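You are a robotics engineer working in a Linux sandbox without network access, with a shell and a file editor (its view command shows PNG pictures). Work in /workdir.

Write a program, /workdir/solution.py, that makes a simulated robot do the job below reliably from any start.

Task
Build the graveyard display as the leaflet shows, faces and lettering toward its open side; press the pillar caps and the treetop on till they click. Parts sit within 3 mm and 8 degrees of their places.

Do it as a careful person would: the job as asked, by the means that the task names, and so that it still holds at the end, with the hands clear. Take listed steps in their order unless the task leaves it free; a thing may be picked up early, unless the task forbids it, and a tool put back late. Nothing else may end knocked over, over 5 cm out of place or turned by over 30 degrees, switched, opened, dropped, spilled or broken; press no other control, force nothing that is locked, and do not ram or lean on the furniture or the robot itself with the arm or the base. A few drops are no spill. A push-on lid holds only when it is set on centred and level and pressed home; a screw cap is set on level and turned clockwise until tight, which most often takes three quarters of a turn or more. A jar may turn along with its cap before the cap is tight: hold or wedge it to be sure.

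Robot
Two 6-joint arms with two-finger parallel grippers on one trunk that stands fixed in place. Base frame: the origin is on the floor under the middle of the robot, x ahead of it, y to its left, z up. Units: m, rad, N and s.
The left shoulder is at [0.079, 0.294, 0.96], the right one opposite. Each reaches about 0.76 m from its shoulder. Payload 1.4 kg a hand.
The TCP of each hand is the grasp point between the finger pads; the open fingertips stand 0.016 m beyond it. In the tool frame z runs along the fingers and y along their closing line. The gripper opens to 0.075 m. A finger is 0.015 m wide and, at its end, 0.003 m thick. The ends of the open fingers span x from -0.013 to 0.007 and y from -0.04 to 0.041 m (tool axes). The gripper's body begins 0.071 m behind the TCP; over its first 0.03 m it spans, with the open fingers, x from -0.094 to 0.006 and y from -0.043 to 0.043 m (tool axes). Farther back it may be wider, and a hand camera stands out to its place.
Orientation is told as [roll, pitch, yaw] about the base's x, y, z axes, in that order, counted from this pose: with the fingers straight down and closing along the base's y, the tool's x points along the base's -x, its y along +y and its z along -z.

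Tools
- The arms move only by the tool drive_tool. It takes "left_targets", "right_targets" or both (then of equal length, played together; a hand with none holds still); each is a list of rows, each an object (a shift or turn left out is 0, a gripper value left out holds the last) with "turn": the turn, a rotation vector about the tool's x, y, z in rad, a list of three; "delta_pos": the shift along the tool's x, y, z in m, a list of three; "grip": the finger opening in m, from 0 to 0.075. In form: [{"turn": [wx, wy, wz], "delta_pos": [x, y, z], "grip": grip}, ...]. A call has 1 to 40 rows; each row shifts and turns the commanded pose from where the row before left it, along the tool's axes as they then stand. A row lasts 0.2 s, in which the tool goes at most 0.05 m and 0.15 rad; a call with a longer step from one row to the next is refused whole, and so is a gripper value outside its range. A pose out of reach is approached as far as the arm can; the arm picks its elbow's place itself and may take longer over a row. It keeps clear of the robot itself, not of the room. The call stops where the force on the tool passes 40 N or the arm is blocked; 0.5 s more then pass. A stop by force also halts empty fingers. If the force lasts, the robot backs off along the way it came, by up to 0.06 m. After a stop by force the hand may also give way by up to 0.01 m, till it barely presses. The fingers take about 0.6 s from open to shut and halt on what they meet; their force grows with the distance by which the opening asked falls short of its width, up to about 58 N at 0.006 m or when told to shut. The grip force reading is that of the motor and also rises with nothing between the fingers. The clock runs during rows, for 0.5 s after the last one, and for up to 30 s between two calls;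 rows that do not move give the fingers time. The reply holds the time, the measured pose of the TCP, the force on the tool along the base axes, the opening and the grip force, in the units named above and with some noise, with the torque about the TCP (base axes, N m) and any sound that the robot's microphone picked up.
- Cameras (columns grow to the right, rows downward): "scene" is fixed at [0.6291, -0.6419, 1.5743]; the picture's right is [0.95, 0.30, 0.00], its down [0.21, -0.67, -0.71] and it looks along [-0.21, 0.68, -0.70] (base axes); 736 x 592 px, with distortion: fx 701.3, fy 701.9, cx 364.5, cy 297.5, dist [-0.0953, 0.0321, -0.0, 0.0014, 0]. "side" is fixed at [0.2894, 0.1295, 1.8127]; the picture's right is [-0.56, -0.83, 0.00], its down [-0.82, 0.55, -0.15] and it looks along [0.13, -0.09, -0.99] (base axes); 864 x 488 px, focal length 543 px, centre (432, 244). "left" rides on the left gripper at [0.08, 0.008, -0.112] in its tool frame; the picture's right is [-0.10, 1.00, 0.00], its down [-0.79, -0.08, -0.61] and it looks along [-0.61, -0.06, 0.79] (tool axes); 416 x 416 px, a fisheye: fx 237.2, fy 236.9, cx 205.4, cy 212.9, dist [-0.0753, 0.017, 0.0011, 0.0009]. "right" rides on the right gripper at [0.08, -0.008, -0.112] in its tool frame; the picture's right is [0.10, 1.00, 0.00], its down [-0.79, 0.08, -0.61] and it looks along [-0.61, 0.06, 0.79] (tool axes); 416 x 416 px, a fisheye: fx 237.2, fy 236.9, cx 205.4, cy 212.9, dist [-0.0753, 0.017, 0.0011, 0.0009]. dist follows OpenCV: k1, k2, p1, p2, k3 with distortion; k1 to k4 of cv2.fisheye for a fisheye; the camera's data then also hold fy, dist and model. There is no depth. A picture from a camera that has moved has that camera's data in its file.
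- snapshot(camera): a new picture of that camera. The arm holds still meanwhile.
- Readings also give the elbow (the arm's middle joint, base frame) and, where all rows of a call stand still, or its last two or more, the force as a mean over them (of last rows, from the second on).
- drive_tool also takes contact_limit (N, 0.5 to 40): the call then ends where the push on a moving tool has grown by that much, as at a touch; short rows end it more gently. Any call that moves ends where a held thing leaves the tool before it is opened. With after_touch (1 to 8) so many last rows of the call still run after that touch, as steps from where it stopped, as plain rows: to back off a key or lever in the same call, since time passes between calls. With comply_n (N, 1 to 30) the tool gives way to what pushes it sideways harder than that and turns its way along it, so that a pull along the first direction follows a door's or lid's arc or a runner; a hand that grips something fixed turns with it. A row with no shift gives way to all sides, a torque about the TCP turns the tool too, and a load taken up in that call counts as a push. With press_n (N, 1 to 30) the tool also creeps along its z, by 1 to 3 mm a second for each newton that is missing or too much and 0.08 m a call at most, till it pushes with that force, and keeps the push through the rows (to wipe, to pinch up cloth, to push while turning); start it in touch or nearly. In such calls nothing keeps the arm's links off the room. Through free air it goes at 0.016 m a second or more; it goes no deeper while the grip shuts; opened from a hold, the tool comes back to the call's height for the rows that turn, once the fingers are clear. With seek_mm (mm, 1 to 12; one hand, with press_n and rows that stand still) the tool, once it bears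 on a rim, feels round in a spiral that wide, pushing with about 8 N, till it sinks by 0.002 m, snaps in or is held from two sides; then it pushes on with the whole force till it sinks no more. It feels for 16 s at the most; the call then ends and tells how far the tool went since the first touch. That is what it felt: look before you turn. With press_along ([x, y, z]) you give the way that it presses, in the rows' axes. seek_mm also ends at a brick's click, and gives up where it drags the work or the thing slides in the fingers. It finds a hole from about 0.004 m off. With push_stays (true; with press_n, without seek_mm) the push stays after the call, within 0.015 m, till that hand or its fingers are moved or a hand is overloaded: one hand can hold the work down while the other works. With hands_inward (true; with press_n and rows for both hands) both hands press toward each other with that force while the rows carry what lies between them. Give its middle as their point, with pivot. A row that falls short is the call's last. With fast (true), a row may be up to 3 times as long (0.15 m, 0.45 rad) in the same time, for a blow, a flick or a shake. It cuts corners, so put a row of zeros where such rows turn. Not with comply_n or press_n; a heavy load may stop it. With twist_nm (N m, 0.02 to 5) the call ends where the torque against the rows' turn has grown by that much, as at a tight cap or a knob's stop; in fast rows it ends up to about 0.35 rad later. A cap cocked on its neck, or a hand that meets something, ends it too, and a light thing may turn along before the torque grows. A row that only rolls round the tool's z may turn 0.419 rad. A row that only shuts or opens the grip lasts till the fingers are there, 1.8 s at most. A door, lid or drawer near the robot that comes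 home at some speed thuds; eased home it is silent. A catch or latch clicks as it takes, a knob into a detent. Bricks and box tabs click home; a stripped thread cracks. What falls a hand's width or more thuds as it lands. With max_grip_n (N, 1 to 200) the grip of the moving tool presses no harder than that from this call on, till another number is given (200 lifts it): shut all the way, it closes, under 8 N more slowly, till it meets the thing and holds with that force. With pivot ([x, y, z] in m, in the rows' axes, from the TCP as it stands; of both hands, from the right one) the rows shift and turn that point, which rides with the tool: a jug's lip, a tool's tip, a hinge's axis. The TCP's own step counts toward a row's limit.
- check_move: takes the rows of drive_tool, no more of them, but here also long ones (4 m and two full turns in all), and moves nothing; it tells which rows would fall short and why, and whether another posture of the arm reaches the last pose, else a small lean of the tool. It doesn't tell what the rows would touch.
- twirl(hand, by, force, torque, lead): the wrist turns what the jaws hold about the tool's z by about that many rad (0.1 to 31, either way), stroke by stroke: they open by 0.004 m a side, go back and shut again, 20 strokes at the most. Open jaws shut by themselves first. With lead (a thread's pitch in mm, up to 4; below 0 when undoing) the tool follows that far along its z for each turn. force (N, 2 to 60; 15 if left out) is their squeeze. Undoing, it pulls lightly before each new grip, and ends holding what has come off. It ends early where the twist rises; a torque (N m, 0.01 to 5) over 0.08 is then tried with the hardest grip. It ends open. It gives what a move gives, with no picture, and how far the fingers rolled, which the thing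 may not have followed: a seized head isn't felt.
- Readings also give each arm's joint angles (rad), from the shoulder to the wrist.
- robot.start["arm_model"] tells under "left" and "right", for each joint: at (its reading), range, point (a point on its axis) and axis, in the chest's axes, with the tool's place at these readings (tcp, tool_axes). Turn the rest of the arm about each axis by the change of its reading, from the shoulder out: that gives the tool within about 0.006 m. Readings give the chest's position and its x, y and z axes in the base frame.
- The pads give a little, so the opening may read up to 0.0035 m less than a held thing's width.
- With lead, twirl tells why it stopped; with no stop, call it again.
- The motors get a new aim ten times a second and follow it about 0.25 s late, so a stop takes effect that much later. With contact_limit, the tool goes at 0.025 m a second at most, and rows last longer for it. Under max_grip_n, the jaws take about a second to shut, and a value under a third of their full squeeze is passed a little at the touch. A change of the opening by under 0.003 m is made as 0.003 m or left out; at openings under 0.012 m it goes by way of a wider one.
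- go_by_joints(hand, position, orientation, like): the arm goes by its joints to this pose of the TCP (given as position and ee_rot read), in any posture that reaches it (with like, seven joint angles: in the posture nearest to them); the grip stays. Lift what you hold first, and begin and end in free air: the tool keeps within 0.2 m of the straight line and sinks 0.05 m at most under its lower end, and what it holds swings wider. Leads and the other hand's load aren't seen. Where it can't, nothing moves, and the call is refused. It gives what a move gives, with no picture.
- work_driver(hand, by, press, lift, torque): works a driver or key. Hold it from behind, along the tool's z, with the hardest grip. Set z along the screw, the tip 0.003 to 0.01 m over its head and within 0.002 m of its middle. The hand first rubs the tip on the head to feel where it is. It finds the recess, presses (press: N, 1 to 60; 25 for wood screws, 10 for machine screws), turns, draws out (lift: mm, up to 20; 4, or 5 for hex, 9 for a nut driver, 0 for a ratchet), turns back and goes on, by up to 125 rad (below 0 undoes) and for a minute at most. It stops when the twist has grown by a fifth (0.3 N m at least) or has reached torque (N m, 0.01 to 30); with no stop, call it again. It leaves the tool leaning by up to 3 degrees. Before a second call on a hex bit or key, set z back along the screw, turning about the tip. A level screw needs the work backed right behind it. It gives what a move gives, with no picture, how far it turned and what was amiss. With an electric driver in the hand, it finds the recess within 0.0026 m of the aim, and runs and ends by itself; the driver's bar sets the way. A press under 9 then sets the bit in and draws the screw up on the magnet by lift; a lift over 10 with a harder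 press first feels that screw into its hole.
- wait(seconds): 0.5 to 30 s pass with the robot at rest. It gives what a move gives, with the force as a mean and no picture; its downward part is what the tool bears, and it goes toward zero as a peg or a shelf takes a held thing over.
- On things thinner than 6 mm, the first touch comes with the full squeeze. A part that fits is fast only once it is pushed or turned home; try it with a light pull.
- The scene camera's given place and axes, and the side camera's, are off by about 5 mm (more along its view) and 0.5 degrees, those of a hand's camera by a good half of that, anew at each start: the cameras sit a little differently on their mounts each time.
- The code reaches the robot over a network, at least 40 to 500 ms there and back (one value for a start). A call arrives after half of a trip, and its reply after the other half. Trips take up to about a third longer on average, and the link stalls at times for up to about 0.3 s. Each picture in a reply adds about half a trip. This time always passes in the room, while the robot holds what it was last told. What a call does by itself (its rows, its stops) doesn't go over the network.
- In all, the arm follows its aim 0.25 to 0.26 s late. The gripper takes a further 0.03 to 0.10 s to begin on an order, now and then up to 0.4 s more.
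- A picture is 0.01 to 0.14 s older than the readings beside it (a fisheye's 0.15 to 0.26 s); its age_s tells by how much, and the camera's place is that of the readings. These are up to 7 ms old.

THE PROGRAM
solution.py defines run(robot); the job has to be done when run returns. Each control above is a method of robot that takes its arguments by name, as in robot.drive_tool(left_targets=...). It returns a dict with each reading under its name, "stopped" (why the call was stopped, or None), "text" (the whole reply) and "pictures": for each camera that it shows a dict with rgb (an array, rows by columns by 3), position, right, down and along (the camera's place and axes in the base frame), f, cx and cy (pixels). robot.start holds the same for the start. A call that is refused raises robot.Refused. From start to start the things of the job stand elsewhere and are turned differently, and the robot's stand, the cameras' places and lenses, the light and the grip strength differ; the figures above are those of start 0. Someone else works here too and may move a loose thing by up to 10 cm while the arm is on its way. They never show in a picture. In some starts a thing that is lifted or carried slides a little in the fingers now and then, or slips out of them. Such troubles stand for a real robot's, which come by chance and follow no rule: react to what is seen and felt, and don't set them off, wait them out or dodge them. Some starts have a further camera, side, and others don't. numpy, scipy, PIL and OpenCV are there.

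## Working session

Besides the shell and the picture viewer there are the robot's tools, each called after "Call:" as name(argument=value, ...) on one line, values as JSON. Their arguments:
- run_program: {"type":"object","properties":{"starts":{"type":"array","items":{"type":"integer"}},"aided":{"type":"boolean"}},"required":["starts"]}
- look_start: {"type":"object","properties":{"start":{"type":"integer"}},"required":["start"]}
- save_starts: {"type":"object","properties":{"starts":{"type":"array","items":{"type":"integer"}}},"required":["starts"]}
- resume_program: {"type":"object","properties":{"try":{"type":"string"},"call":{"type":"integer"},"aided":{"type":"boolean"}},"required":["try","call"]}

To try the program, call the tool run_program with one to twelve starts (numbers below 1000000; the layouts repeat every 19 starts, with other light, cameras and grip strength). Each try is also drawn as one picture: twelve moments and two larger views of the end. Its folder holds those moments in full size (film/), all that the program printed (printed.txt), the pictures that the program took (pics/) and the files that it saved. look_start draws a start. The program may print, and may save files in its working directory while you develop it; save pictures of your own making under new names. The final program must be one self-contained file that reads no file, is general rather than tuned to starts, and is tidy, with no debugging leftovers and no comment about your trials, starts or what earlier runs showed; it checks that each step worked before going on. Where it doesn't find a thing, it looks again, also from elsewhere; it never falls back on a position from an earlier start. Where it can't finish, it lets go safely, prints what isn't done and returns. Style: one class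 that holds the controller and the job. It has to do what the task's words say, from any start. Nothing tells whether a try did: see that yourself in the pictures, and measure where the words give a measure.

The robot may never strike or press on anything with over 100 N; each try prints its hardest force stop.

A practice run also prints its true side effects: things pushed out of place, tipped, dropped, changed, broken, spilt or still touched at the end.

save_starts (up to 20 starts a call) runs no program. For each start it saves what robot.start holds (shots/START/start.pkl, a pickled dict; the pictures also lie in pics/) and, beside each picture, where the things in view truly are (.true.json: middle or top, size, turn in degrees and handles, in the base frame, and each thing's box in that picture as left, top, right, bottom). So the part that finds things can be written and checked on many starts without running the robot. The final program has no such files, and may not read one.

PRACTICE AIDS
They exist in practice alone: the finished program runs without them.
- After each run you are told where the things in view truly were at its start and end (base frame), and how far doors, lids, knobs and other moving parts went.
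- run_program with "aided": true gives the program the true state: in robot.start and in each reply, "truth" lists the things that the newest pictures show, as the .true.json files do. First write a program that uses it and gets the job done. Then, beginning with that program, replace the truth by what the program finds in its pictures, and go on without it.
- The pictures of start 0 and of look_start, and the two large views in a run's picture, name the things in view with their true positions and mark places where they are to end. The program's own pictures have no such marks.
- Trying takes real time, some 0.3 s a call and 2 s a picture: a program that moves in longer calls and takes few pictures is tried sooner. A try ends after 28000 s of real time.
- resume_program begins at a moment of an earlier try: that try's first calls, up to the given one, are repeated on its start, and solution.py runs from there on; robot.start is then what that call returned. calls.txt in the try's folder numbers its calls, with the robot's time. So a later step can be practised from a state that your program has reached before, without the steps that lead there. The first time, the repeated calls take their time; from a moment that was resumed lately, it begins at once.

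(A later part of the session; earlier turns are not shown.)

```bash
cd /workdir && cat src/c_vision.py src/c_vision2.py
```

```text
# ---------------------------------------------------------------- cameras

SUBPIXELS = np.array([[0.125, -0.375], [0.375, 0.125], [-0.125, 0.375], [-0.375, -0.125]])
LUMA = np.array([0.299, 0.587, 0.114], np.float32)
HUE_BLUR = 1.15
STRESS_HUE = (2.2 * np.eye(3) - 1.2 * LUMA).astype(np.float32)


def project(lens, x, y, z):
    """Columns and rows of points given in the frame of a fisheye camera."""
    k = lens.dist
    radius = np.sqrt(x * x + y * y) + 1e-12
    angle = np.minimum(np.arctan2(radius, z), 1.7)
    a2 = angle * angle
    scale = angle * (1 + a2 * (k[0] + a2 * (k[1] + a2 * (k[2] + a2 * k[3])))) / radius
    return lens.fx * x * scale + lens.cx, lens.fy * y * scale + lens.cy


def to_pixels(lens, points):
    return np.stack(project(lens, *np.moveaxis(points, -1, 0)), -1)


def to_rays(lens, pixels):
    """Unit rays, in the camera's frame, through pixels."""
    x, y = (pixels[..., 0] - lens.cx) / lens.fx, (pixels[..., 1] - lens.cy) / lens.fy
    k = lens.dist
    radius = np.hypot(x, y) + 1e-12
    angle = radius
    for _ in range(8):
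        a2 = angle * angle
        angle = radius / (1 + a2 * (k[0] + a2 * (k[1] + a2 * (k[2] + a2 * k[3]))))
    return np.stack([np.sin(angle) * x / radius, np.sin(angle) * y / radius, np.cos(angle)], -1)


def make_lens(picture):
    height, width = picture["rgb"].shape[:2]
    lens = Record(fx=float(picture["f"]), fy=float(picture["fy"]), cx=float(picture["cx"]) - 0.5,
                  cy=float(picture["cy"]) - 0.5, dist=[float(k) for k in picture["dist"]], width=width, height=height,
                  blur=0.6)
    grid = np.stack(np.meshgrid(np.arange(width), np.arange(height)), -1)
    lens.centre_rays = to_rays(lens, grid).astype(np.float32)
    lens.rays = np.empty((3, 4, height, width), np.float32)
    for i, offset in enumerate(SUBPIXELS):
        lens.rays[:, i] = np.moveaxis(to_rays(lens, grid + offset), -1, 0)
    along_u, along_v = np.gradient(lens.centre_rays, axis=1), np.gradient(lens.centre_rays, axis=0)
    area = np.sum(np.cross(along_u, along_v) * lens.centre_rays, -1, keepdims=True)
    lens.du = np.cross(along_v, lens.centre_rays) / area
    lens.dv = np.cross(lens.centre_rays, along_u) / area
    lens.usable = np.hypot(grid[..., 0] - lens.cx, grid[..., 1] - lens.cy) < 0.555 * width
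    return lens


def given_pose(picture):
    u, _, vt = np.linalg.svd(np.array([picture["right"], picture["down"], picture["along"]], float).T)
    return pose(picture["position"], u @ vt)


def pixel_box(lens, points, margin, within=None):
    """Left, top, right and bottom of the pixels that points in the camera's frame cover, or None."""
    pixels = to_pixels(lens, points)
    within = within or (0, 0, lens.width, lens.height)
    low, high = pixels.min(0) - margin, pixels.max(0) + margin + 1
    box = (max(int(low[0]), within[0]), max(int(low[1]), within[1]),
           min(int(high[0]), within[2]), min(int(high[1]), within[3]))
    return box if box[2] > box[0] and box[3] > box[1] and points[:, 2].max() > 0.01 else None


# ---------------------------------------------------------------- drawing models

def pierce(part, place, rays):
    """Nearness (1 / distance) at which rays enter and leave a convex solid; low bits hold the face."""
    normals = part.normals @ place[:3, :3].T
    gaps = part.offsets + normals @ place[:3, 3]
    gaps[np.abs(gaps) < 1e-7] = 1e-7
    order = np.argsort(gaps > 0, kind="stable").astype(np.int32)
    facing = int(np.sum(gaps < 0))
    nearness = (normals / gaps[:, None])[order].astype(np.float32) @ rays.reshape(3, -1)
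    bits = nearness.view(np.int32)
    bits &= ~255
    bits |= order[:, None]
    shape = rays.shape[1:]
    enter = bits[:facing].min(0) if facing else np.zeros(bits.shape[1], np.int32)
    return enter.reshape(shape), np.maximum(bits[facing:].max(0), 0).reshape(shape)


def draw(lens, bodies, box, fine=True):
    """Nearness and face number (0 for none) that each subpixel in the box sees of the bodies."""
    samples = slice(0, 4 if fine else 1)
    size = (samples.stop, box[3] - box[1], box[2] - box[0])
    nearest, faces = np.zeros(size, np.int32), np.zeros(size, np.int32)
    first = 1
    for body in bodies:
        shape, place = body.shape, body.place
        if pixel_box(lens, apply(place, shape.frame), 3, box):
            for part in shape.solids:
                own = pixel_box(lens, apply(place, part.outline), 1.5, box)
                if not own:
                    continue
                enter, leave = pierce(part, place, lens.rays[:, samples, own[1]:own[3], own[0]:own[2]])
                face = (enter & 255) + (first + part.first)
                for hole in part.holes:
                    cut = pixel_box(lens, apply(place, hole.outline), 1.5, own)
                    if cut:
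                        start, end = pierce(hole, place, lens.rays[:, samples, cut[1]:cut[3], cut[0]:cut[2]])
                        area = np.s_[:, cut[1] - own[1]:cut[3] - own[1], cut[0] - own[0]:cut[2] - own[0]]
                        through = (start >= enter[area]) & (end < enter[area])
                        np.copyto(enter[area], end, where=through)
                        np.copyto(face[area], (end & 255) + (first + hole.first), where=through)
                area = np.s_[:, own[1] - box[1]:own[3] - box[1], own[0] - box[0]:own[2] - box[0]]
                seen = (enter > leave) & (enter > nearest[area])
                np.copyto(nearest[area], enter, where=seen)
                np.copyto(faces[area], face, where=seen)
        first += len(shape.normals)
    return nearest.view(np.float32), faces


def blurred(image, sigma):
    return cv2.GaussianBlur(image, (0, 0), sigma, borderType=cv2.BORDER_REPLICATE)


def as_filmed(image, sigma):
    """The image as a camera with this blur gives it; cameras blur hue more than brightness."""
    hue = blurred(image, np.hypot(sigma, HUE_BLUR))
    return hue + (blurred(image @ LUMA, sigma) - hue @ LUMA)[..., None]


def smoothed(image, sigma):
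    size = 2 * int(1.2 * sigma) + 1
    for _ in range(2):
        image = cv2.blur(image, (size, size), borderType=cv2.BORDER_REPLICATE)
    return image


def make_palette(bodies, view):
    """Starting colours of all faces: paint, lit from above, in the camera's cast."""
    up = view.pose[2, :3]
    owner = np.concatenate([[0]] + [np.full(len(b.shape.normals), i + 1) for i, b in enumerate(bodies)])
    paint = np.concatenate([[0]] + [b.shape.paints for b in bodies])
    rise = np.concatenate([[1.0]] + [b.shape.normals @ (b.place[:3, :3].T @ up) for b in bodies])
    return Record(owner=owner, group=owner * len(PAINTS) + paint, count=len(bodies) + 1,
                  base=(paint_colours(view.table)[paint] * (0.76 + 0.24 * rise[:, None])).astype(np.float32),
                  shade=np.zeros(len(owner)), tint=np.zeros(((len(bodies) + 1) * len(PAINTS), 3)), light=None)


def imitate(image, usable, faces, palette, sigma, reach, rounds, freedom=1.0):
    """Paint the drawn faces so that they look like the image. Returns the painting and pixel weights.

    Faces get their own brightness, paints their own tint, every body a smooth field of light, and
    the background a smooth field of colour."""
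    count, (height, width) = palette.count, faces.shape[1:]
    owners = palette.owner[faces]
    present = np.flatnonzero(np.bincount(owners.ravel(), minlength=count))
    cover = {k: (owners == k).mean(0, dtype=np.float32) for k in present}
    spread = {k: blurred(cover[k], sigma) for k in present}
    lookup = owners * (height * width) + np.arange(height * width).reshape(height, width)
    scale = 3.0 + 0.05 * blurred(image, 2.0).sum(-1) / 3
    fresh = palette.light is None
    if fresh:
        palette.light = np.ones((count, height, width), np.float32)
        pure = (spread[0] ** 6 if 0 in spread else 0) * usable + np.float32(1e-6)
        wide = smoothed(image * pure[..., None], 3 * reach) / smoothed(pure, 3 * reach)[..., None]
        palette.ground = ((smoothed(image * pure[..., None], reach) + 0.02 * wide)
                          / (smoothed(pure, reach) + 0.02)[..., None])
    for step in range(rounds + 1):
        colours = palette.base * np.exp(palette.shade[:, None] + palette.tint[palette.group]).astype(np.float32)
        colours[0] = 0
        light = palette.light.ravel()[lookup]
        painting = (colours.take(faces, 0) * light[..., None]).mean(0)
        if 0 in cover:
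            painting += cover[0][..., None] * palette.ground
        painting = as_filmed(painting, sigma)
        error = image - painting
        stressed = cv2.transform(error, STRESS_HUE)
        misfit = np.einsum("ijk,ijk->ij", stressed, stressed) / (3 * scale * scale)
        weight = usable / (1 + misfit / (40.0 if fresh and step < 2 else 6.0))
        if step == rounds:
            return Record(painting=painting, error=stressed, weight=weight / (scale * scale), misfit=misfit,
                          spread=spread)
        bright = painting.sum(-1) + 12
        ratio = np.clip(error.sum(-1) / bright, -0.7, 1.0)
        if 0 in cover:
            share = weight * spread[0] ** 2
            palette.ground += (smoothed(error * share[..., None], reach)
                               / (smoothed(share, reach) + 0.02)[..., None])
        for k in present[present > 0]:
            share = weight * spread[k] ** 2
            if fresh and step == 0:
                change = np.sum(share * ratio * bright) / (np.sum(share * bright) + 1)
            else:
                change = 0.6 * smoothed(share * ratio, reach) / (smoothed(share, reach) + 0.05)
            palette.light[k] *= 1 + change
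        if fresh and step == 0:
            continue
        seen, group = faces[0].ravel(), palette.group[faces[0]].ravel()
        share = (weight * bright / bright.mean()).ravel()
        stiff = 3.0 / freedom
        palette.shade += 0.6 * ((np.bincount(seen, share * ratio.ravel(), len(colours)) - stiff * palette.shade)
                                / (np.bincount(seen, share, len(colours)) + stiff))
        hue = ((error - ratio[..., None] * painting) * (3 / bright[..., None])).reshape(-1, 3)
        total = np.bincount(group, share, len(palette.tint))
        stiff = (5.0 + 0.15 * total) / freedom
        for c in range(3):
            palette.tint[:, c] += ((np.bincount(group, share * hue[:, c], len(total)) - stiff * palette.tint[:, c])
                                   / (total + stiff))


def pose_equations(lens, box, nearness, faces, palette, copy, index, origin):
    """Normal equations for the nudge of one body that makes the painting more like the image."""
    kernel = np.ones((5, 5), np.uint8)
    own = palette.owner[faces] == index + 1
    mine = cv2.dilate(np.where(own, nearness, 0).max(0), kernel)
    others = cv2.dilate(np.where(own, 0, nearness).max(0), kernel)
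    painting = cv2.transform(copy.painting, STRESS_HUE)
    slope_u = cv2.Sobel(painting, cv2.CV_32F, 1, 0, ksize=1, scale=0.5, borderType=cv2.BORDER_REPLICATE)
    slope_v = cv2.Sobel(painting, cv2.CV_32F, 0, 1, ksize=1, scale=0.5, borderType=cv2.BORDER_REPLICATE)
    sharp = np.einsum("ijk,ijk->ij", slope_u, slope_u) + np.einsum("ijk,ijk->ij", slope_v, slope_v)
    rows, columns = np.nonzero((mine > 0) & (mine >= others) & (sharp * copy.weight > 0.05))
    at = (rows + box[1], columns + box[0])
    near = mine[rows, columns, None]
    arm = lens.centre_rays[at] / near - origin
    pull = -(slope_u[rows, columns, :, None] * lens.du[at][:, None]
             + slope_v[rows, columns, :, None] * lens.dv[at][:, None]) * near[..., None]
    jacobian = np.concatenate([pull, np.cross(arm[:, None], pull)], -1).reshape(-1, 6)
    weighted = jacobian * np.repeat(copy.weight[rows, columns], 3)[:, None]
    return weighted.T @ jacobian, weighted.T @ copy.error[rows, columns].ravel()


def match(view, bodies, box, levels):
    """Nudge the bodies that have a prior (mean pose and information) until their drawing fits the view.

    levels lists the extra blur of each round, in pixels. Each such body gets its evidence."""
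    lens = view.lens
    area = np.s_[box[1]:box[3], box[0]:box[2]]
    sharp = view.image[area]
    usable = view.usable[area].astype(np.float32)
    palette = make_palette(bodies, view)
    for extra in levels:
        image = blurred(sharp, extra) if extra else sharp
        nearness, faces = draw(lens, bodies, box, fine=extra < 1.2)
        copy = imitate(image, usable, faces, palette, np.hypot(lens.blur, extra), 3.0 + 3 * extra,
                       3 if palette.light is None else 1, freedom=1 / (1 + extra * extra))
        for index, body in enumerate(bodies):
            if body.prior is None:
                continue
            normal, pull = pose_equations(lens, box, nearness, faces, palette, copy, index, body.place[:3, 3])
            trust = 0.05 / (1 + extra)
            keep = np.linalg.inv(np.eye(6) + 0.7 * trust * normal @ body.roughness(body.place))
            information = 0.35 * trust * (keep @ normal + normal @ keep.T)
            body.evidence = Record(place=body.place, information=information, pull=trust * keep @ pull)
            mean, firmness = body.prior
            step = np.linalg.solve(information + firmness, body.evidence.pull + firmness @ difference(mean, body.place))
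            limit = (1.5 + 1.5 * extra) * norm(body.place[:3, 3]) / lens.fx
            moved = norm(np.cross(step[:3], body.place[:3, 3])) / norm(body.place[:3, 3])
            body.place = nudged(body.place, step * min(1.0, limit / (moved + 0.5 * body.shape.radius * norm(step[3:]) + 1e-9)))
    copy.faces, copy.palette, copy.box = faces, palette, box
    return copy


def model_spread(thing, place):
    """Covariance of the error that a thing's imperfect model leaves in its fitted pose."""
    middle = apply(place, thing.shape.middle)
    rough, radius = thing.kind.rough, thing.shape.radius
    spread = np.diag([(0.8 * rough) ** 2] * 3 + [(2 * rough / radius) ** 2] * 3)
    spread[:3, :3] += np.outer(middle, middle) * (3 * rough / radius) ** 2
    if thing.kind.turns == ROUND:
        spread[3:, 3:] += np.outer(place[:3, 2], place[:3, 2]) * 100
    back = lever(place[:3, 3] - middle)
    return back @ spread @ back.T


def sighting(origin, frame, place, information, pull=np.zeros(6)):
    """Evidence on a frame's pose as seen from origin, taken at a pose near the true one."""
    return Record(origin=origin, frame=frame, place=place, information=information, pull=pull)


# ---------------------------------------------------------------- telling things by their paint and outline

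HUE_SPREADS = (np.hypot(0.018, 0.23 * np.linalg.norm(PAINT_TONES[:, 1:], axis=1))
               + 0.09 * np.maximum(-PAINT_TONES[:, 0] - 0.7, 0))
MARKS = np.array([paint in ("text", "groove", "ink", "writing", "iron", "bark") for paint in PAINTS], np.float32)
PLAIN = np.array([paint in ("table", "wood", "label") for paint in PAINTS], np.float32)


def tones_of(image):
    logs = np.log(blurred(image, 0.9) + 4)
    return np.stack([np.log(blurred(image @ LUMA, 0.6) + 4), logs[..., 0] - logs[..., 1], logs[..., 2] - logs[..., 1]], -1)


def table_tone(image, usable):
    """The tone of the table's top: the bluest of the large bright patches in a view of it."""
    tones = tones_of(image)[usable]
    tones = tones[tones[:, 0] > np.percentile(tones[:, 0], 35)]
    tone = tones[np.argsort(tones[:, 2] - tones[:, 1])[int(0.93 * len(tones))]]
    for _ in range(5):
        tone = np.median(tones[np.linalg.norm(tones[:, 1:] - tone[1:], axis=1) < 0.04], 0)
    return tone


def paint_colours(table):
    """The colours of all paints in a camera that gives the table this tone."""
    tones = PAINT_TONES + table
    colours = np.exp(np.c_[tones[:, 1], np.zeros(len(tones)), tones[:, 2]])
    return colours * (np.exp(tones[:, 0]) / (colours @ LUMA))[:, None] - 4


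def traits_of(image, table):
    """For each pixel: its tone less that of the table nearby, how much it looks like part of a thin dark mark,
    and how far an edge may have smeared its hue."""
    tones = tones_of(image) - table
    light = np.ascontiguousarray(tones[..., 0])
    dip = np.clip((cv2.morphologyEx(light, cv2.MORPH_BLACKHAT, np.ones((9, 9))) - 0.1) / 0.25, 0, 1)
    edge = blurred(cv2.morphologyEx(light, cv2.MORPH_GRADIENT, np.ones((3, 3))), 1.0)
    bare = ((np.hypot(tones[..., 1], tones[..., 2]) < 0.03) & (edge < 0.15) & (light > -1)).astype(np.float32)
    tones[..., 0] -= smoothed(light * bare, 14) / (smoothed(bare, 14) + 0.02)
    return np.dstack([tones, dip, 0.2 * np.maximum(edge - 0.08, 0)]).reshape(-1, 5)


def likeness(traits, paints, rise=1.0):
    """How well pixels agree with paints on faces that look upward by rise: from 0 to 1."""
    off = traits[..., :3] - PAINT_TONES[paints]
    light = off[..., 0] - 0.27 * (rise - 1)
    distance = ((light * np.where(light > 0, 4.5, 2.4 + 4 * PLAIN[paints])) ** 2
                + (off[..., 1] ** 2 + off[..., 2] ** 2) / (HUE_SPREADS[paints] ** 2 + traits[..., 4] ** 2))
    alike = 1 / (1 + (distance / 6) ** 2)
    return alike + traits[..., 3] * (MARKS[paints] * (1 - alike) - PLAIN[paints] * alike)


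def expect(view, bodies):
    """Note in a view how near the bodies are at each pixel, and how well they or the table account for it."""
    nearness, faces = draw(view.lens, bodies, (0, 0, view.lens.width, view.lens.height), False)
    paints = np.concatenate([[CLUTTER]] + [body.shape.paints for body in bodies])[faces.ravel()]
    rises = np.concatenate([[1]] + [body.shape.normals @ (view.pose @ body.place)[2, :3] for body in bodies])
    known = np.flatnonzero((paints > 0) & (paints < CLUTTER))
    fitting = np.where(paints >= CLUTTER, np.float32(0.75), np.float32(0))
    fitting[known] = likeness(view.traits[known], paints[known], rises[faces.ravel()[known]])
    view.explained = np.maximum(fitting, view.bare)
    view.nearness = np.where(view.usable, nearness[0], np.float32(1e3)).ravel()


def glimpse(view, points):
    """The pixel numbers of points (x, y and z tables in the camera's frame), their distances, and which are in sight."""
    columns, rows = project(view.lens, *points)
    distances = np.sqrt(points[0] ** 2 + points[1] ** 2 + points[2] ** 2)
    inside = (columns > 0) & (columns < view.lens.width - 1) & (rows > 0) & (rows < view.lens.height - 1)
    pixels = np.where(inside, (rows + 0.5).astype(np.int32) * view.lens.width + (columns + 0.5).astype(np.int32), 0)
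    return pixels, distances, inside & ((distances - 5 * MM) * view.nearness[pixels] < 1)


def support(views, dots, places):
    """For each pose of a shape: how many pixels it accounts for better than the known scene does, less those
    that it accounts for worse; how many it covers; and how many of these have its paint."""
    if len(places) * len(dots.paints) > 2e5:
        return np.hstack([support(views, dots, half) for half in np.array_split(places, 2)])
    totals = np.zeros((3, len(places)))
    rises = places[:, 2, :3].astype(np.float32) @ (dots.normals / np.linalg.norm(dots.normals, axis=0))
    for view in views:
        seen = np.moveaxis((inverse(view.pose) @ places)[:, :3], 1, 0).astype(np.float32)
        points = seen[..., :3] @ dots.points + seen[..., 3:]
        facing = -np.sum(points * (seen[..., :3] @ dots.normals), 0)
        owners, numbers = np.nonzero(facing > 0)
        pixels, distances, clear = glimpse(view, points[:, owners, numbers])
        owners, numbers, pixels = owners[clear], numbers[clear], pixels[clear]
        areas = facing[owners, numbers] * view.lens.fx ** 2 / distances[clear] ** 3
        alike = likeness(view.traits[pixels], dots.paints[numbers], rises[owners, numbers])
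        alike = np.where(dots.paints[numbers] >= CLUTTER, 0.75 * (1 - view.bare[pixels]), alike)
        explained = view.explained[pixels]
        for total, share in zip(totals, (alike - explained - 0.3 * (1 - alike) * (1 - explained), 1, alike)):
            total += np.bincount(owners, areas * share, len(places))
    return totals


def climb(views, dots, places, spread, chance, tries=14, rounds=8):
    """Move each pose to where the views support it best, by shrinking random steps about the shape's middle.

    The first steps are random mixtures of the rows of spread."""
    for scale in np.geomspace(1, 0.15, rounds):
        steps = scale * chance.normal(size=(len(places), tries, len(spread))) @ spread
        steps[:, 0] = 0
        turns = Rotation.from_rotvec(steps[..., 3:].reshape(-1, 3)).as_matrix().reshape(len(places), tries, 3, 3)
        trials = np.repeat(places[:, None], tries, 1)
        trials[..., :3, :3] = turns @ trials[..., :3, :3]
        trials[..., :3, 3] += steps[..., :3] + (places[:, None, :3, :3] - trials[..., :3, :3]) @ dots.middle
        gains = support(views, dots, trials.reshape(-1, 4, 4))[0].reshape(len(places), tries)
        places = trials[np.arange(len(places)), gains.argmax(1)]
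    return places


def sliding(shift, spin):
    """Steps on a level floor, of so many mm and degrees."""
    return np.diag(np.array([shift, shift, 0, 0, 0, spin]) * UNITS)[[0, 1, 5]]


def face_evidence(view, kind, places):
    """For each pose of a thing: how much the view speaks for the marks of its face being where that pose has them."""
    evidence = np.zeros(len(places))
    seen = np.moveaxis((inverse(view.pose) @ places)[:, :3], 1, 0)
    for marks, plain, normal, contrast in kind.face:
        points = seen[..., :3] @ (np.r_[marks, plain].T * MM) + seen[..., 3:]
        pixels, distances, clear = glimpse(view, points)
        light = view.traits[pixels, 0]
        darker = np.median(light[:, len(marks):], 1) - light[:, :len(marks)].mean(1)
        facing = -np.sum(points[..., 0] * (seen[..., :3] @ normal), 0) / distances[:, 0]
        weight = clear.all(1) * np.clip(2 * facing - 0.4, 0, 1) * np.minimum(0.22 / distances[:, 0], 1) ** 2
        evidence += weight * np.clip(darker / contrast - 0.5, -0.5, 1) / len(kind.face)
    return evidence
```

```bash
cd /workdir && cat src/d_arms.py src/d_grasps.py; cat tools/dev.py
```

```text
# ---------------------------------------------------------------- the arms

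JOINT_LOW = np.array([-2.583, -1.536, 0.035, -1.536, 0.035, -2.059])
JOINT_HIGH = np.array([3.019, 2.059, 3.054, 1.536, 3.107, 2.059])
JOINT_READINGS = [0, 1, 3, 4, 5, 6]
JOINT_LAG = np.array([4.0, 16.0, 10.0, 9.5, 9.5, 7.3]) * 1e-3
UPPER_ARM, FOREARM, ELBOW_BEND = 0.264, np.hypot(0.245, 0.06), np.arctan2(0.06, 0.245)
WRIST_TO_TOOL = np.array([0.044, 0, 0.1664])
LINKS = np.array([pose(offset) for offset in ((0, 0, 0), (0.02, 0, 0), (0, 0, UPPER_ARM), (-0.06, 0, 0.245),
                                              (0, 0, 0.074), (0, 0, 0), WRIST_TO_TOOL)])
JOINT_AXES = np.array([2, 1, 1, 1, 0, 2])
JOINT_STIFFNESS = np.array([80.0, 80.0, 75.0, 10.0, 10.0, 10.0])
LINK_MASSES = [(1, (0, 0, 0.13), 1.2), (2, (-0.05, 0, 0.12), 0.9), (3, (0, 0, 0.06), 0.4), (4, (0, 0, 0.03), 0.35),
               (5, (0.005, 0, 0.07), 0.7)]
CAMERA_MOUNTS = {1: pose((0.08, 0.008, -0.1116), turn((-0.4950, -0.5468, 1.6012))),
                 -1: pose((0.08, -0.008, -0.1116), turn((-0.5330, -0.4824, 1.4158)))}
DOWNWARD = np.diag([-1.0, 1.0, -1.0])

# What lies between a joint's reading and its true angle, in mrad, as mean and spread: wander with the
# posture, offset, sag per N m, play against the last motion, and play taken up by the wrist's weight.
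FLAW_MEANS = np.r_[np.zeros(12), 0.74, 0, 5, 6, -2.7, -0.8, -0.1, -0.4, -1.2, -0.8, 2.2, 0.9, 0.7] * 1e-3
FLAW_SPREADS = np.r_[0.6, 0.6, 0.7, 1.5, 1.5, 1.5, 7, 9, 9, 40, 25, 40, 0.3, 0.7, 1.4, 6, 0.9, 0.5, 0.4, 0.6, 0.8, 0.8,
                     1, 0.7, 0.7] * 1e-3


def arm_root(side):
    return pose((0.06, 0.3 * side, 0.96))


def arm_frames(side, q):
    """The frames of the six joints and of the tool, from the arm's root, for one or many sets of angles."""
    angles = (np.asarray(q) - [0, 0, 0, 0, np.pi / 2, 0]) * [-side, 1, 1, 1, -side, -side]
    frames = np.broadcast_to(LINKS, angles.shape[:-1] + LINKS.shape).copy()
    joints, i, j = np.arange(6), (JOINT_AXES + 1) % 3, (JOINT_AXES + 2) % 3
    frames[..., joints, i, i] = frames[..., joints, j, j] = np.cos(angles)
    frames[..., joints, j, i], frames[..., joints, i, j] = np.sin(angles), -np.sin(angles)
    for k in range(1, 7):
        frames[..., k, :, :] = frames[..., k - 1, :, :] @ frames[..., k, :, :]
    return frames


def joint_axes(side, frames):
    return np.array([-side * UP, frames[1, :3, 1], frames[2, :3, 1], frames[3, :3, 1], -side * frames[4, :3, 0],
                     -side * frames[5, :3, 2]])


def arm_jacobian(side, frames):
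    axes = joint_axes(side, frames)
    return np.vstack([np.cross(axes, frames[6, :3, 3] - frames[:6, :3, 3]).T, axes.T])


def solve_arm(side, tools):
    """Joint angles for tool poses given from the arm's root, and how much the stretched arm has to spare."""
    turns = tools[..., :3, :3]
    wrist = tools[..., :3, 3] - turns @ WRIST_TO_TOOL
    bearing = np.arctan2(wrist[..., 1], wrist[..., 0])
    c, s = np.cos(bearing)[..., None], np.sin(bearing)[..., None]
    ahead, across = c * turns[..., 0, :] + s * turns[..., 1, :], c * turns[..., 1, :] - s * turns[..., 0, :]
    swing = np.arcsin(np.clip(-across[..., 2], -1, 1))
    pitch = np.arctan2(ahead[..., 2], turns[..., 2, 2]) % (2 * np.pi)
    roll = np.arctan2(across[..., 0], across[..., 1])
    x = np.hypot(wrist[..., 0], wrist[..., 1]) - 0.02 - 0.074 * np.sin(pitch)
    y = wrist[..., 2] - 0.074 * np.cos(pitch)
    span = np.hypot(x, y)
    bend = np.arccos(np.clip((span ** 2 - UPPER_ARM ** 2 - FOREARM ** 2) / (2 * UPPER_ARM * FOREARM), -1, 1))
    shoulder = np.arctan2(x, y) - np.arctan2(FOREARM * np.sin(bend), UPPER_ARM + FOREARM * np.cos(bend))
    q = np.stack([-side * bearing, shoulder, bend + ELBOW_BEND, pitch - shoulder - bend - ELBOW_BEND,
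                  np.pi / 2 - side * swing, -side * roll], -1)
    return q, UPPER_ARM + FOREARM - span


def flaw_table(side, q, way):
    """The matrix that turns an arm's flaws into errors of its joint angles."""
    frames = arm_frames(side, q)
    moments = np.zeros((6, 3))
    for link, centre, mass in LINK_MASSES:
        moments[:link + 1] += 9.81 * mass * (apply(frames[link], centre) - frames[:link + 1, :3, 3])
    axes = joint_axes(side, frames)
    load = moments[:, 0] * axes[:, 1] - moments[:, 1] * axes[:, 0]
    return np.hstack([np.eye(6), np.eye(6), np.diag(load)[:, 1:5], np.diag(way), np.diag(np.tanh(load / 0.03))[:, 3:]])


def hand_turn(bearing, tilt):
    """A hand that points down, then is tilted so that its fingers reach out toward the bearing."""
    return rot_z(bearing) @ rot_y(-tilt) @ DOWNWARD


def lever(offset):
    """The matrix that carries a nudge about one point over to a point this far from it."""
    out = np.eye(6)
    out[:3, 3:] = -skew(offset)
    return out


def both(rotation):
    return np.kron(np.eye(2), rotation)


# ---------------------------------------------------------------- room for the arm

def row_of_balls(start, end, radius, count):
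    return np.c_[np.linspace(start, end, count), np.full(count, radius)] * MM


def finger_balls(fine):
    """Balls (x, y, z, radius) that cover the finger on the tool's +y side when the hand is shut."""
    tip, stem = hand_shape(1, 0).solids[:2]
    groups = [(skin(model([tip]), 0.0035 if fine else 0.01), 0), (skin(model([stem]), 0.009 if fine else 0.02), 1.5 * MM)]
    return np.vstack([np.c_[points, np.full(len(points), radius)] for points, radius in groups]
                     + [row_of_balls((-70, y, -67), (-96, y, -67), 6, 4) for y in (8, 20)])


FINGER_BALLS = {fine: finger_balls(fine) for fine in (False, True)}
PALM_BALLS = np.vstack([row_of_balls((-2, y, -81), (-88, y, -81), 12, 6) for y in (-34, -12, 12, 34)]
                       + [row_of_balls((-44, 0, -100), (-44, 0, -175), 32, 4), row_of_balls((-82, 0, -98), (0, 0, 0), 18, 1)])
LINK_BALLS = [(1, row_of_balls((0, 0, 130), (0, 0, 264), 42, 4)), (2, row_of_balls((-55, 0, 30), (-60, 0, 245), 38, 7)),
              (3, row_of_balls((0, 0, 40), (-62, 0, 68), 43, 2))]


def hand_balls(sides, gap, fine):
    """Balls that cover the hand, with the camera as it sits on the given sides, in the tool's frame."""
    finger = FINGER_BALLS[fine] + [0, gap / 2, 0, 0]
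    cameras = [row_of_balls((-10, 0, -112), (75, 8 * side, -121), 8, 9) for side in sides]
    cameras += [row_of_balls((88.5, 9 * side, -123), (0, 0, 0), 17, 1) for side in sides]
    return np.vstack([finger, finger * [1, -1, 1, 1], PALM_BALLS] + cameras)


def carried(places, balls):
    """The middles of the balls for each of many poses, as x, y and z tables."""
    rows = np.moveaxis(places[:, :3], 1, 0).astype(np.float32)
    return rows @ np.c_[balls[:, :3], np.ones(len(balls))].T.astype(np.float32)


def make_obstacle(shape, place, margin=0.0):
    solids = moved(shape.solids, place)
    lows, highs = (np.array([pick(part.corners, 0) for part in solids]) for pick in (np.min, np.max))
    return Record(solids=solids, lows=lows, highs=highs, margin=margin)


def clearance(middles, radii, obstacles, horizon=0.02):
    """For each row of balls, the least room between them and the obstacles, up to a horizon."""
    room = np.full(middles.shape[1], horizon)
    low, high = (middles - radii).min(2), (middles + radii).max(2)
    for obstacle in obstacles:
        reach = horizon + obstacle.margin
        start, end = obstacle.lows.min(0)[:, None] - reach, obstacle.highs.max(0)[:, None] + reach
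        rows = np.flatnonzero(np.all((high > start) & (low < end), 0))
        if not len(rows):
            continue
        near = middles[:, rows]
        row, ball = np.nonzero(np.all((near + radii > start[..., None]) & (near - radii < end[..., None]), 0))
        points = near[:, row, ball]
        gaps = np.full(len(row), reach)
        for part, start, end in zip(obstacle.solids, obstacle.lows, obstacle.highs):
            boxed = np.maximum(start[:, None] - points, points - end[:, None]).max(0) - radii[ball]
            close = np.flatnonzero(boxed < gaps)
            outside = (part.normals @ points[:, close] - part.offsets[:, None]).max(0) - radii[ball[close]]
            gaps[close] = np.minimum(gaps[close], np.maximum(outside, boxed[close]))
        np.minimum.at(room, rows[row], gaps - obstacle.margin)
    return room


# ---------------------------------------------------------------- grasps

PAD_SPOTS = np.array([(-0.5, 0, 10.5), (-2, 0, 4)]) * MM
OPENING = 9 * MM
STAND_OFF = 45 * MM
HOVER = 26 * MM
FENCE_LEANS = (0, -12, 12, -22, 22, -32, 32, -42, 42)


def grasp_table(kind):
    """All ways to pinch a kind, by family and variant. Any variant of a family leaves the thing held alike."""
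    if kind.grasps:
        return kind.grasps
    leans = FENCE_LEANS if kind.name == "fence" else (0,)
    variants = np.array([(2 * np.pi * k / kind.turns, lean * DEG) for k in range(kind.turns) for lean in leans])
    spins = np.array([pose(rotation=rot_z(spin)) for spin in variants[:, 0]])
    families = []
    for middle, yaw, width in kind.pinches:
        yaws = np.arange(12, 372, 15) if yaw is None else np.arange(yaw, yaw + 360, 90 if kind.turns == 4 else 180)
        for closing in yaws[yaws - yaws[0] < 360 / kind.turns]:
            for tilt in np.arange(-180, 180, 10):
                for spot in PAD_SPOTS:
                    attitude = hand_turn((closing - 90) * DEG, tilt * DEG)
                    tools = [pose(np.multiply(middle, MM), rot_x(lean * DEG) @ attitude) @ pose(-spot) for lean in leans]
                    families.append((tools, width * MM, spot))
    tools = spins @ np.tile([family[0] for family in families], (1, kind.turns, 1, 1))
    widths, spots = (np.array([family[k] for family in families]) for k in (1, 2))
    openings = widths[:, None] + OPENING + 0.024 * np.abs(np.sin(variants[:, 1]))
    costs = np.zeros(openings.shape) + np.abs(variants[:, 1]) / (8 * DEG)
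    own = [make_obstacle(kind.bulk, np.eye(4))]
    for width in np.unique(widths):
        rows = np.flatnonzero(widths == width)
        for gap, back, needed in ((width + OPENING, 0, 1.5), (width + OPENING, 0.012, 1.5), (width + OPENING, 0.026, 1.5),
                                  (width, 0, -1.6)):
            balls = hand_balls((-1, 1), gap, True)
            room = clearance(carried(tools[rows, 0] @ pose((0, 0, -back)), balls), balls[:, 3], own, 0.002)
            costs[rows[room < needed * MM]] = np.inf
    kept = np.isfinite(costs[:, 0])
    held = spins @ tools[:, :1]
    costs += 8 * np.abs(held[:, :1, 0, 3] + (held[:, :1, :3, :3] @ spots[:, None, :, None])[..., 0, 0])
    kind.grasps = Record(tools=tools[kept], held=held[kept], openings=openings[kept], costs=costs[kept],
                         widths=widths[kept], spots=spots[kept], leaning=variants[:, 1] != 0)
    return kind.grasps


def resting(shape, rotation, x, y, floor=TABLE):
    """The pose of a shape that is turned so and lies on a floor with its middle over x, y."""
    middle = rotation @ shape.middle
    return pose((x - middle[0], y - middle[1], floor - (shape.corners @ rotation[2]).min()), rotation)




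# ======================= dev harness
import pickle, os, time, resource
np.set_printoptions(precision=2, suppress=True, linewidth=200)
D6 = np.array([1e3] * 3 + [1 / DEG] * 3)
def extra(r): return [l for l in r['text'].split('\n') if not (l.startswith(('left_', 'right_', 'chest', 't:', 'drive_tool t', 'wait t', 'go_by_joints t', 'stops so far')) or 'joints allow' in l)]
def show(im, s=4, g=0.7):
    im = (255 * (np.clip(im, 0, 255) / 255.) ** g).astype(np.uint8)[::-1, ::-1, ::-1]
    return cv2.resize(im, None, fx=s, fy=s, interpolation=cv2.INTER_CUBIC if s >= 1 else cv2.INTER_AREA)
def trio(v, c, s=3):
    b = c.box; return np.hstack([show(v.image[b[1]:b[3], b[0]:b[2]], s), show(c.painting, s), show(128 + 3 * c.error * v.usable[b[1]:b[3], b[0]:b[2], None], s, 1)])
class Tap:
    def __init__(s, robot): s.r = robot; s.start = robot.start; s.Refused = robot.Refused; s.n = 0; s.truth = robot.start.get('truth'); s.t = 0; s.pic = None
    def __getattr__(s, name):
        f = getattr(s.r, name)
        def g(**k):
            r = f(**k); s.n += 1; s.t = r.get('t', s.t)
            if r.get('truth'): s.truth = r['truth']
            if name == 'snapshot': s.pic = r['pictures'][k['camera']]
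            return r
        return g
NAMES = {'plinth': 'plinth', 'yellow': 'yellow pumpkin', 'orange': 'orange pumpkin', 'mound': 'mound', 'cross': 'cross', 'headstone': 'headstone', 'doll': 'doll', 'ghost': 'ghost', 'trunk': 'trunk', 'pillar': 'pillar', 'fence': 'fence'}
def truths(T):
    T = T['things'] if isinstance(T, dict) else T
    return [([v for k, v in NAMES.items() if k in t['name']][0], pose([*t['centre'][:2], t['centre'][2] - t['size'][2] / 2], rot_z(t['yaw'] * DEG))) for t in T]
MIDS = {'yellow pumpkin': (0, 0, .012), 'orange pumpkin': (0, 0, .0145), 'doll': (0, -.0025, .0225), 'ghost': (0, 0, .0195)}
def f1(a): return '[' + ' '.join('%.1f' % x for x in np.ravel(a)) + ']'
class Dev(Builder):
    pics = True
    def __init__(s, robot): Builder.__init__(s, Tap(robot))
    def put(s, k, T, sp): t = [t for t in s.all(k) if t.lost][0]; s.reset(t, None, T, sp); t.faced = True; return t
    def from_truth(s):
        for k, T in truths(s.robot.truth):
            T[2, 3] = TABLE + (.004 if k in ('fence', 'cross', 'trunk') else 0)
            if k == 'doll': T = T @ pose((0, .0025, 0))
            s.put(k, T, [2, 2, .1, .06, .06, 1] if k != 'plinth' else [1, 1, .01, .01, .01, .6])
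        f = s.all('fence'); P = np.mean([t.place for t in f], 0); P = pose([*P[:2, 3], TABLE], f[0].place[:3, :3] @ rot_z(np.pi * (f[0].place[1, 0] > 0))); s.put('rack', P, [2, 2, .1, .06, .06, 1])
        s.put('stand', P @ pose((.3885, .003, 0)), [2, 2, .1, .06, .06, 1]); s.put('leaflet', P @ pose((.19, .105, 0)), [1] * 6)
    def all(s, k): return [t for t in s.things if t.kind.name == k]
    def say(s, *a): print(s.robot.n, *a)
    def bearing(s, arm, p): d = np.asarray(p)[:2] - arm_root(arm.side)[:2, 3]; return np.arctan2(d[1], d[0])
    def park0(s, arm): s.swing(arm, pose([.28, .45 * arm.side, .98], hand_turn(0, .26))); arm.parked = True
    def note(s, what, *a):
        if what == 'track':
            v, t, f = a
            s.say(' ', t.kind.name, f'q{f.misfit:.2f} s{f.surprise:.1f} b{f.backing:.2f}' if f else 'none', s.err(t), *(['held', f1(t.place[:3, 3] * 1e3)] if t is v.arm.held else []))
            if f and s.pics: b = f.copy.box; cv2.imwrite(f'{s.robot.n:03d}_{t.kind.name.split()[0]}.png', trio(v, f.copy, min(3, 300 / max(b[2] - b[0], b[3] - b[1]))))
        elif what == 'reply':
            e = extra(a[0])
            if e or a[0]['stopped']: s.say('  !', a[0]['stopped'], e)
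        elif what == 'gap': s.say('GAP', a[0].kind.name, f1(s.where(a[0])[:3, 3] * 1e3), f'{a[1]:.0f}/{a[2]:.0f}')
        elif what == 'landed': s.say('  landed', f1(a[0] * D6), f1(a[1].force))
        elif what == 'grip': s.say(f'  grip {a[0].gap*1e3:.1f} of {a[1].width*1e3:.1f}, {a[0].squeeze} N')
        elif what in ('try', 'down', 'hover'): s.say(' ', what, f1(a[0] * 1e3 - [0, 0, a[2].depth * 1e3 * (what != 'down')]), 'aside', f1(a[1][:2] * 1e3), 'F', a[3].force[2])
        elif what == 'placed':
            d = difference(s.relate(s.plinth, a[0])[0], a[1].place) * D6; d[5] = wrap(d[5], 360 / a[0].kind.turns); s.say('PLACED', a[1].name, f1(d), *a[2:])
        elif what == 'found': s.say('FOUND', a[0].kind.name, f1(s.where(a[0])[:3, 3] * 1e3), 'up', f1(s.where(a[0])[2, :3]), 'yaw %.0f' % (yaw_of(s.where(a[0])) / DEG), f1(a[1]), s.err(a[0]))
        elif what == 'plan':
            t, name, m = a
            s.say(f'PLAN t{s.robot.t:.0f} cpu{time.process_time():.0f}', name, f1(s.where(t)[:2, 3] * 1e3), *([m.arm.name, f'cost {m.cost:.1f} final {m.final} tilts {np.arccos(-(s.where(t) @ m.grasp)[2,2])/DEG:.0f} {np.arccos(-m.tool[2,2])/DEG:.0f} w{m.width*1e3:.0f} z{apply(m.held,m.spot)[2]*1e3:.0f} lean {m.leaning}'] if m else ['NONE']))
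        elif what == 'keep': s.keep(a[0])
        else: s.say(what.upper() if what in ('trouble', 'drag', 'faced', 'audit') else '  ' + what, *[f1(x) if isinstance(x, np.ndarray) else '%.2f' % x if isinstance(x, float) else x for x in a])
    def err(s, t):
        T = s.robot.truth; T = T['things'] if isinstance(T, dict) else T or []
        C = [np.array(x['centre']) for x in T if t.kind.name.split()[0] in x['name']]; P = [np.array(x['centre']) for x in T if 'plinth' in x['name']]
        if P: s.true_plinth = P[0]
        if not C or not hasattr(s, 'true_plinth') or t is s.plinth: return ''
        c = apply(s.where(t), MIDS.get(t.kind.name, t.shape.middle)) - apply(s.where(s.plinth), [0, 0, .0135]) + s.true_plinth + [0, 0, .0005]
        return 'err' + f1((c - min(C, key=lambda x: norm(x - c))) * 1e3)
    def calibrate(s, arm):
        c = s.plinth.place[:3, 3]; a = s.bearing(arm, c); first = True
        for da, t, back, z, roll in ((0, 25, .22, .97, 0), (0, 20, .1, .93, 0), (45, 10, .06, .88, 10), (-45, 10, .06, .88, -10), (-20, 40, .12, .87, 15), (20, 35, .12, .88, -15), (0, 0, .06, .86, 0)):
            b = a + da * DEG; T = pose([c[0] - back * np.cos(b), c[1] - back * np.sin(b), z], hand_turn(b, t * DEG) @ rot_x(roll * DEG))
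            q, spare = solve_arm(arm.side, inverse(arm.root.place) @ T)
            if spare < .015 or min((q - JOINT_LOW).min(), (JOINT_HIGH - q).min()) < .1: continue
            s.swing(arm, T, 3); v = s.snapshot(arm)
            if first: s.study_hand(v); first = False
            s.track(v, s.plinth, (30, 30, 0, 0, 0, 5))
        arm.parked = False
        s.say('flaws', arm.flaws[6:12] * 1e3, 'mount', difference(arm.camera.place, CAMERA_MOUNTS[arm.side]) * D6)
    def keep(s, tag):
        shared = {id(s.robot): ('robot', 0), **{id(k): ('kind', n) for n, k in KINDS.items()}, **{id(k.shape): ('shape', n) for n, k in KINDS.items()}, **{id(a.lens): ('lens', a.name) for a in s.arms}}
        with open(f'state_{s.robot.n:04d}.pkl', 'wb') as f:
            P = pickle.Pickler(f); P.persistent_id = lambda o: shared.get(id(o)); P.dump((s.robot.n, s.__dict__))
def restored(cls, robot, path):
    s = cls.__new__(cls); U = pickle.Unpickler(open(path, 'rb')); run = os.path.dirname(path); tap = Tap(robot); L = {}
    def load(k):
        if k[0] == 'lens':
            if k[1] not in L: L[k[1]] = make_lens(pickle.load(open(run + '/lenses.pkl', 'rb'))[k[1]])
            return L[k[1]]
        return tap if k[0] == 'robot' else KINDS[k[1]] if k[0] == 'kind' else KINDS[k[1]].shape
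    U.persistent_load = load; tap.n, d = U.load(); s.__dict__.update(d)
    if robot.start.get('t'): __import__('shutil').copy(run + '/lenses.pkl', 'lenses.pkl')
    return s
def begin(robot):
    pickle.dump({c: robot.start['pictures'][c] for c in ('left', 'right')}, open('lenses.pkl', 'wb')); return Dev(robot)
```

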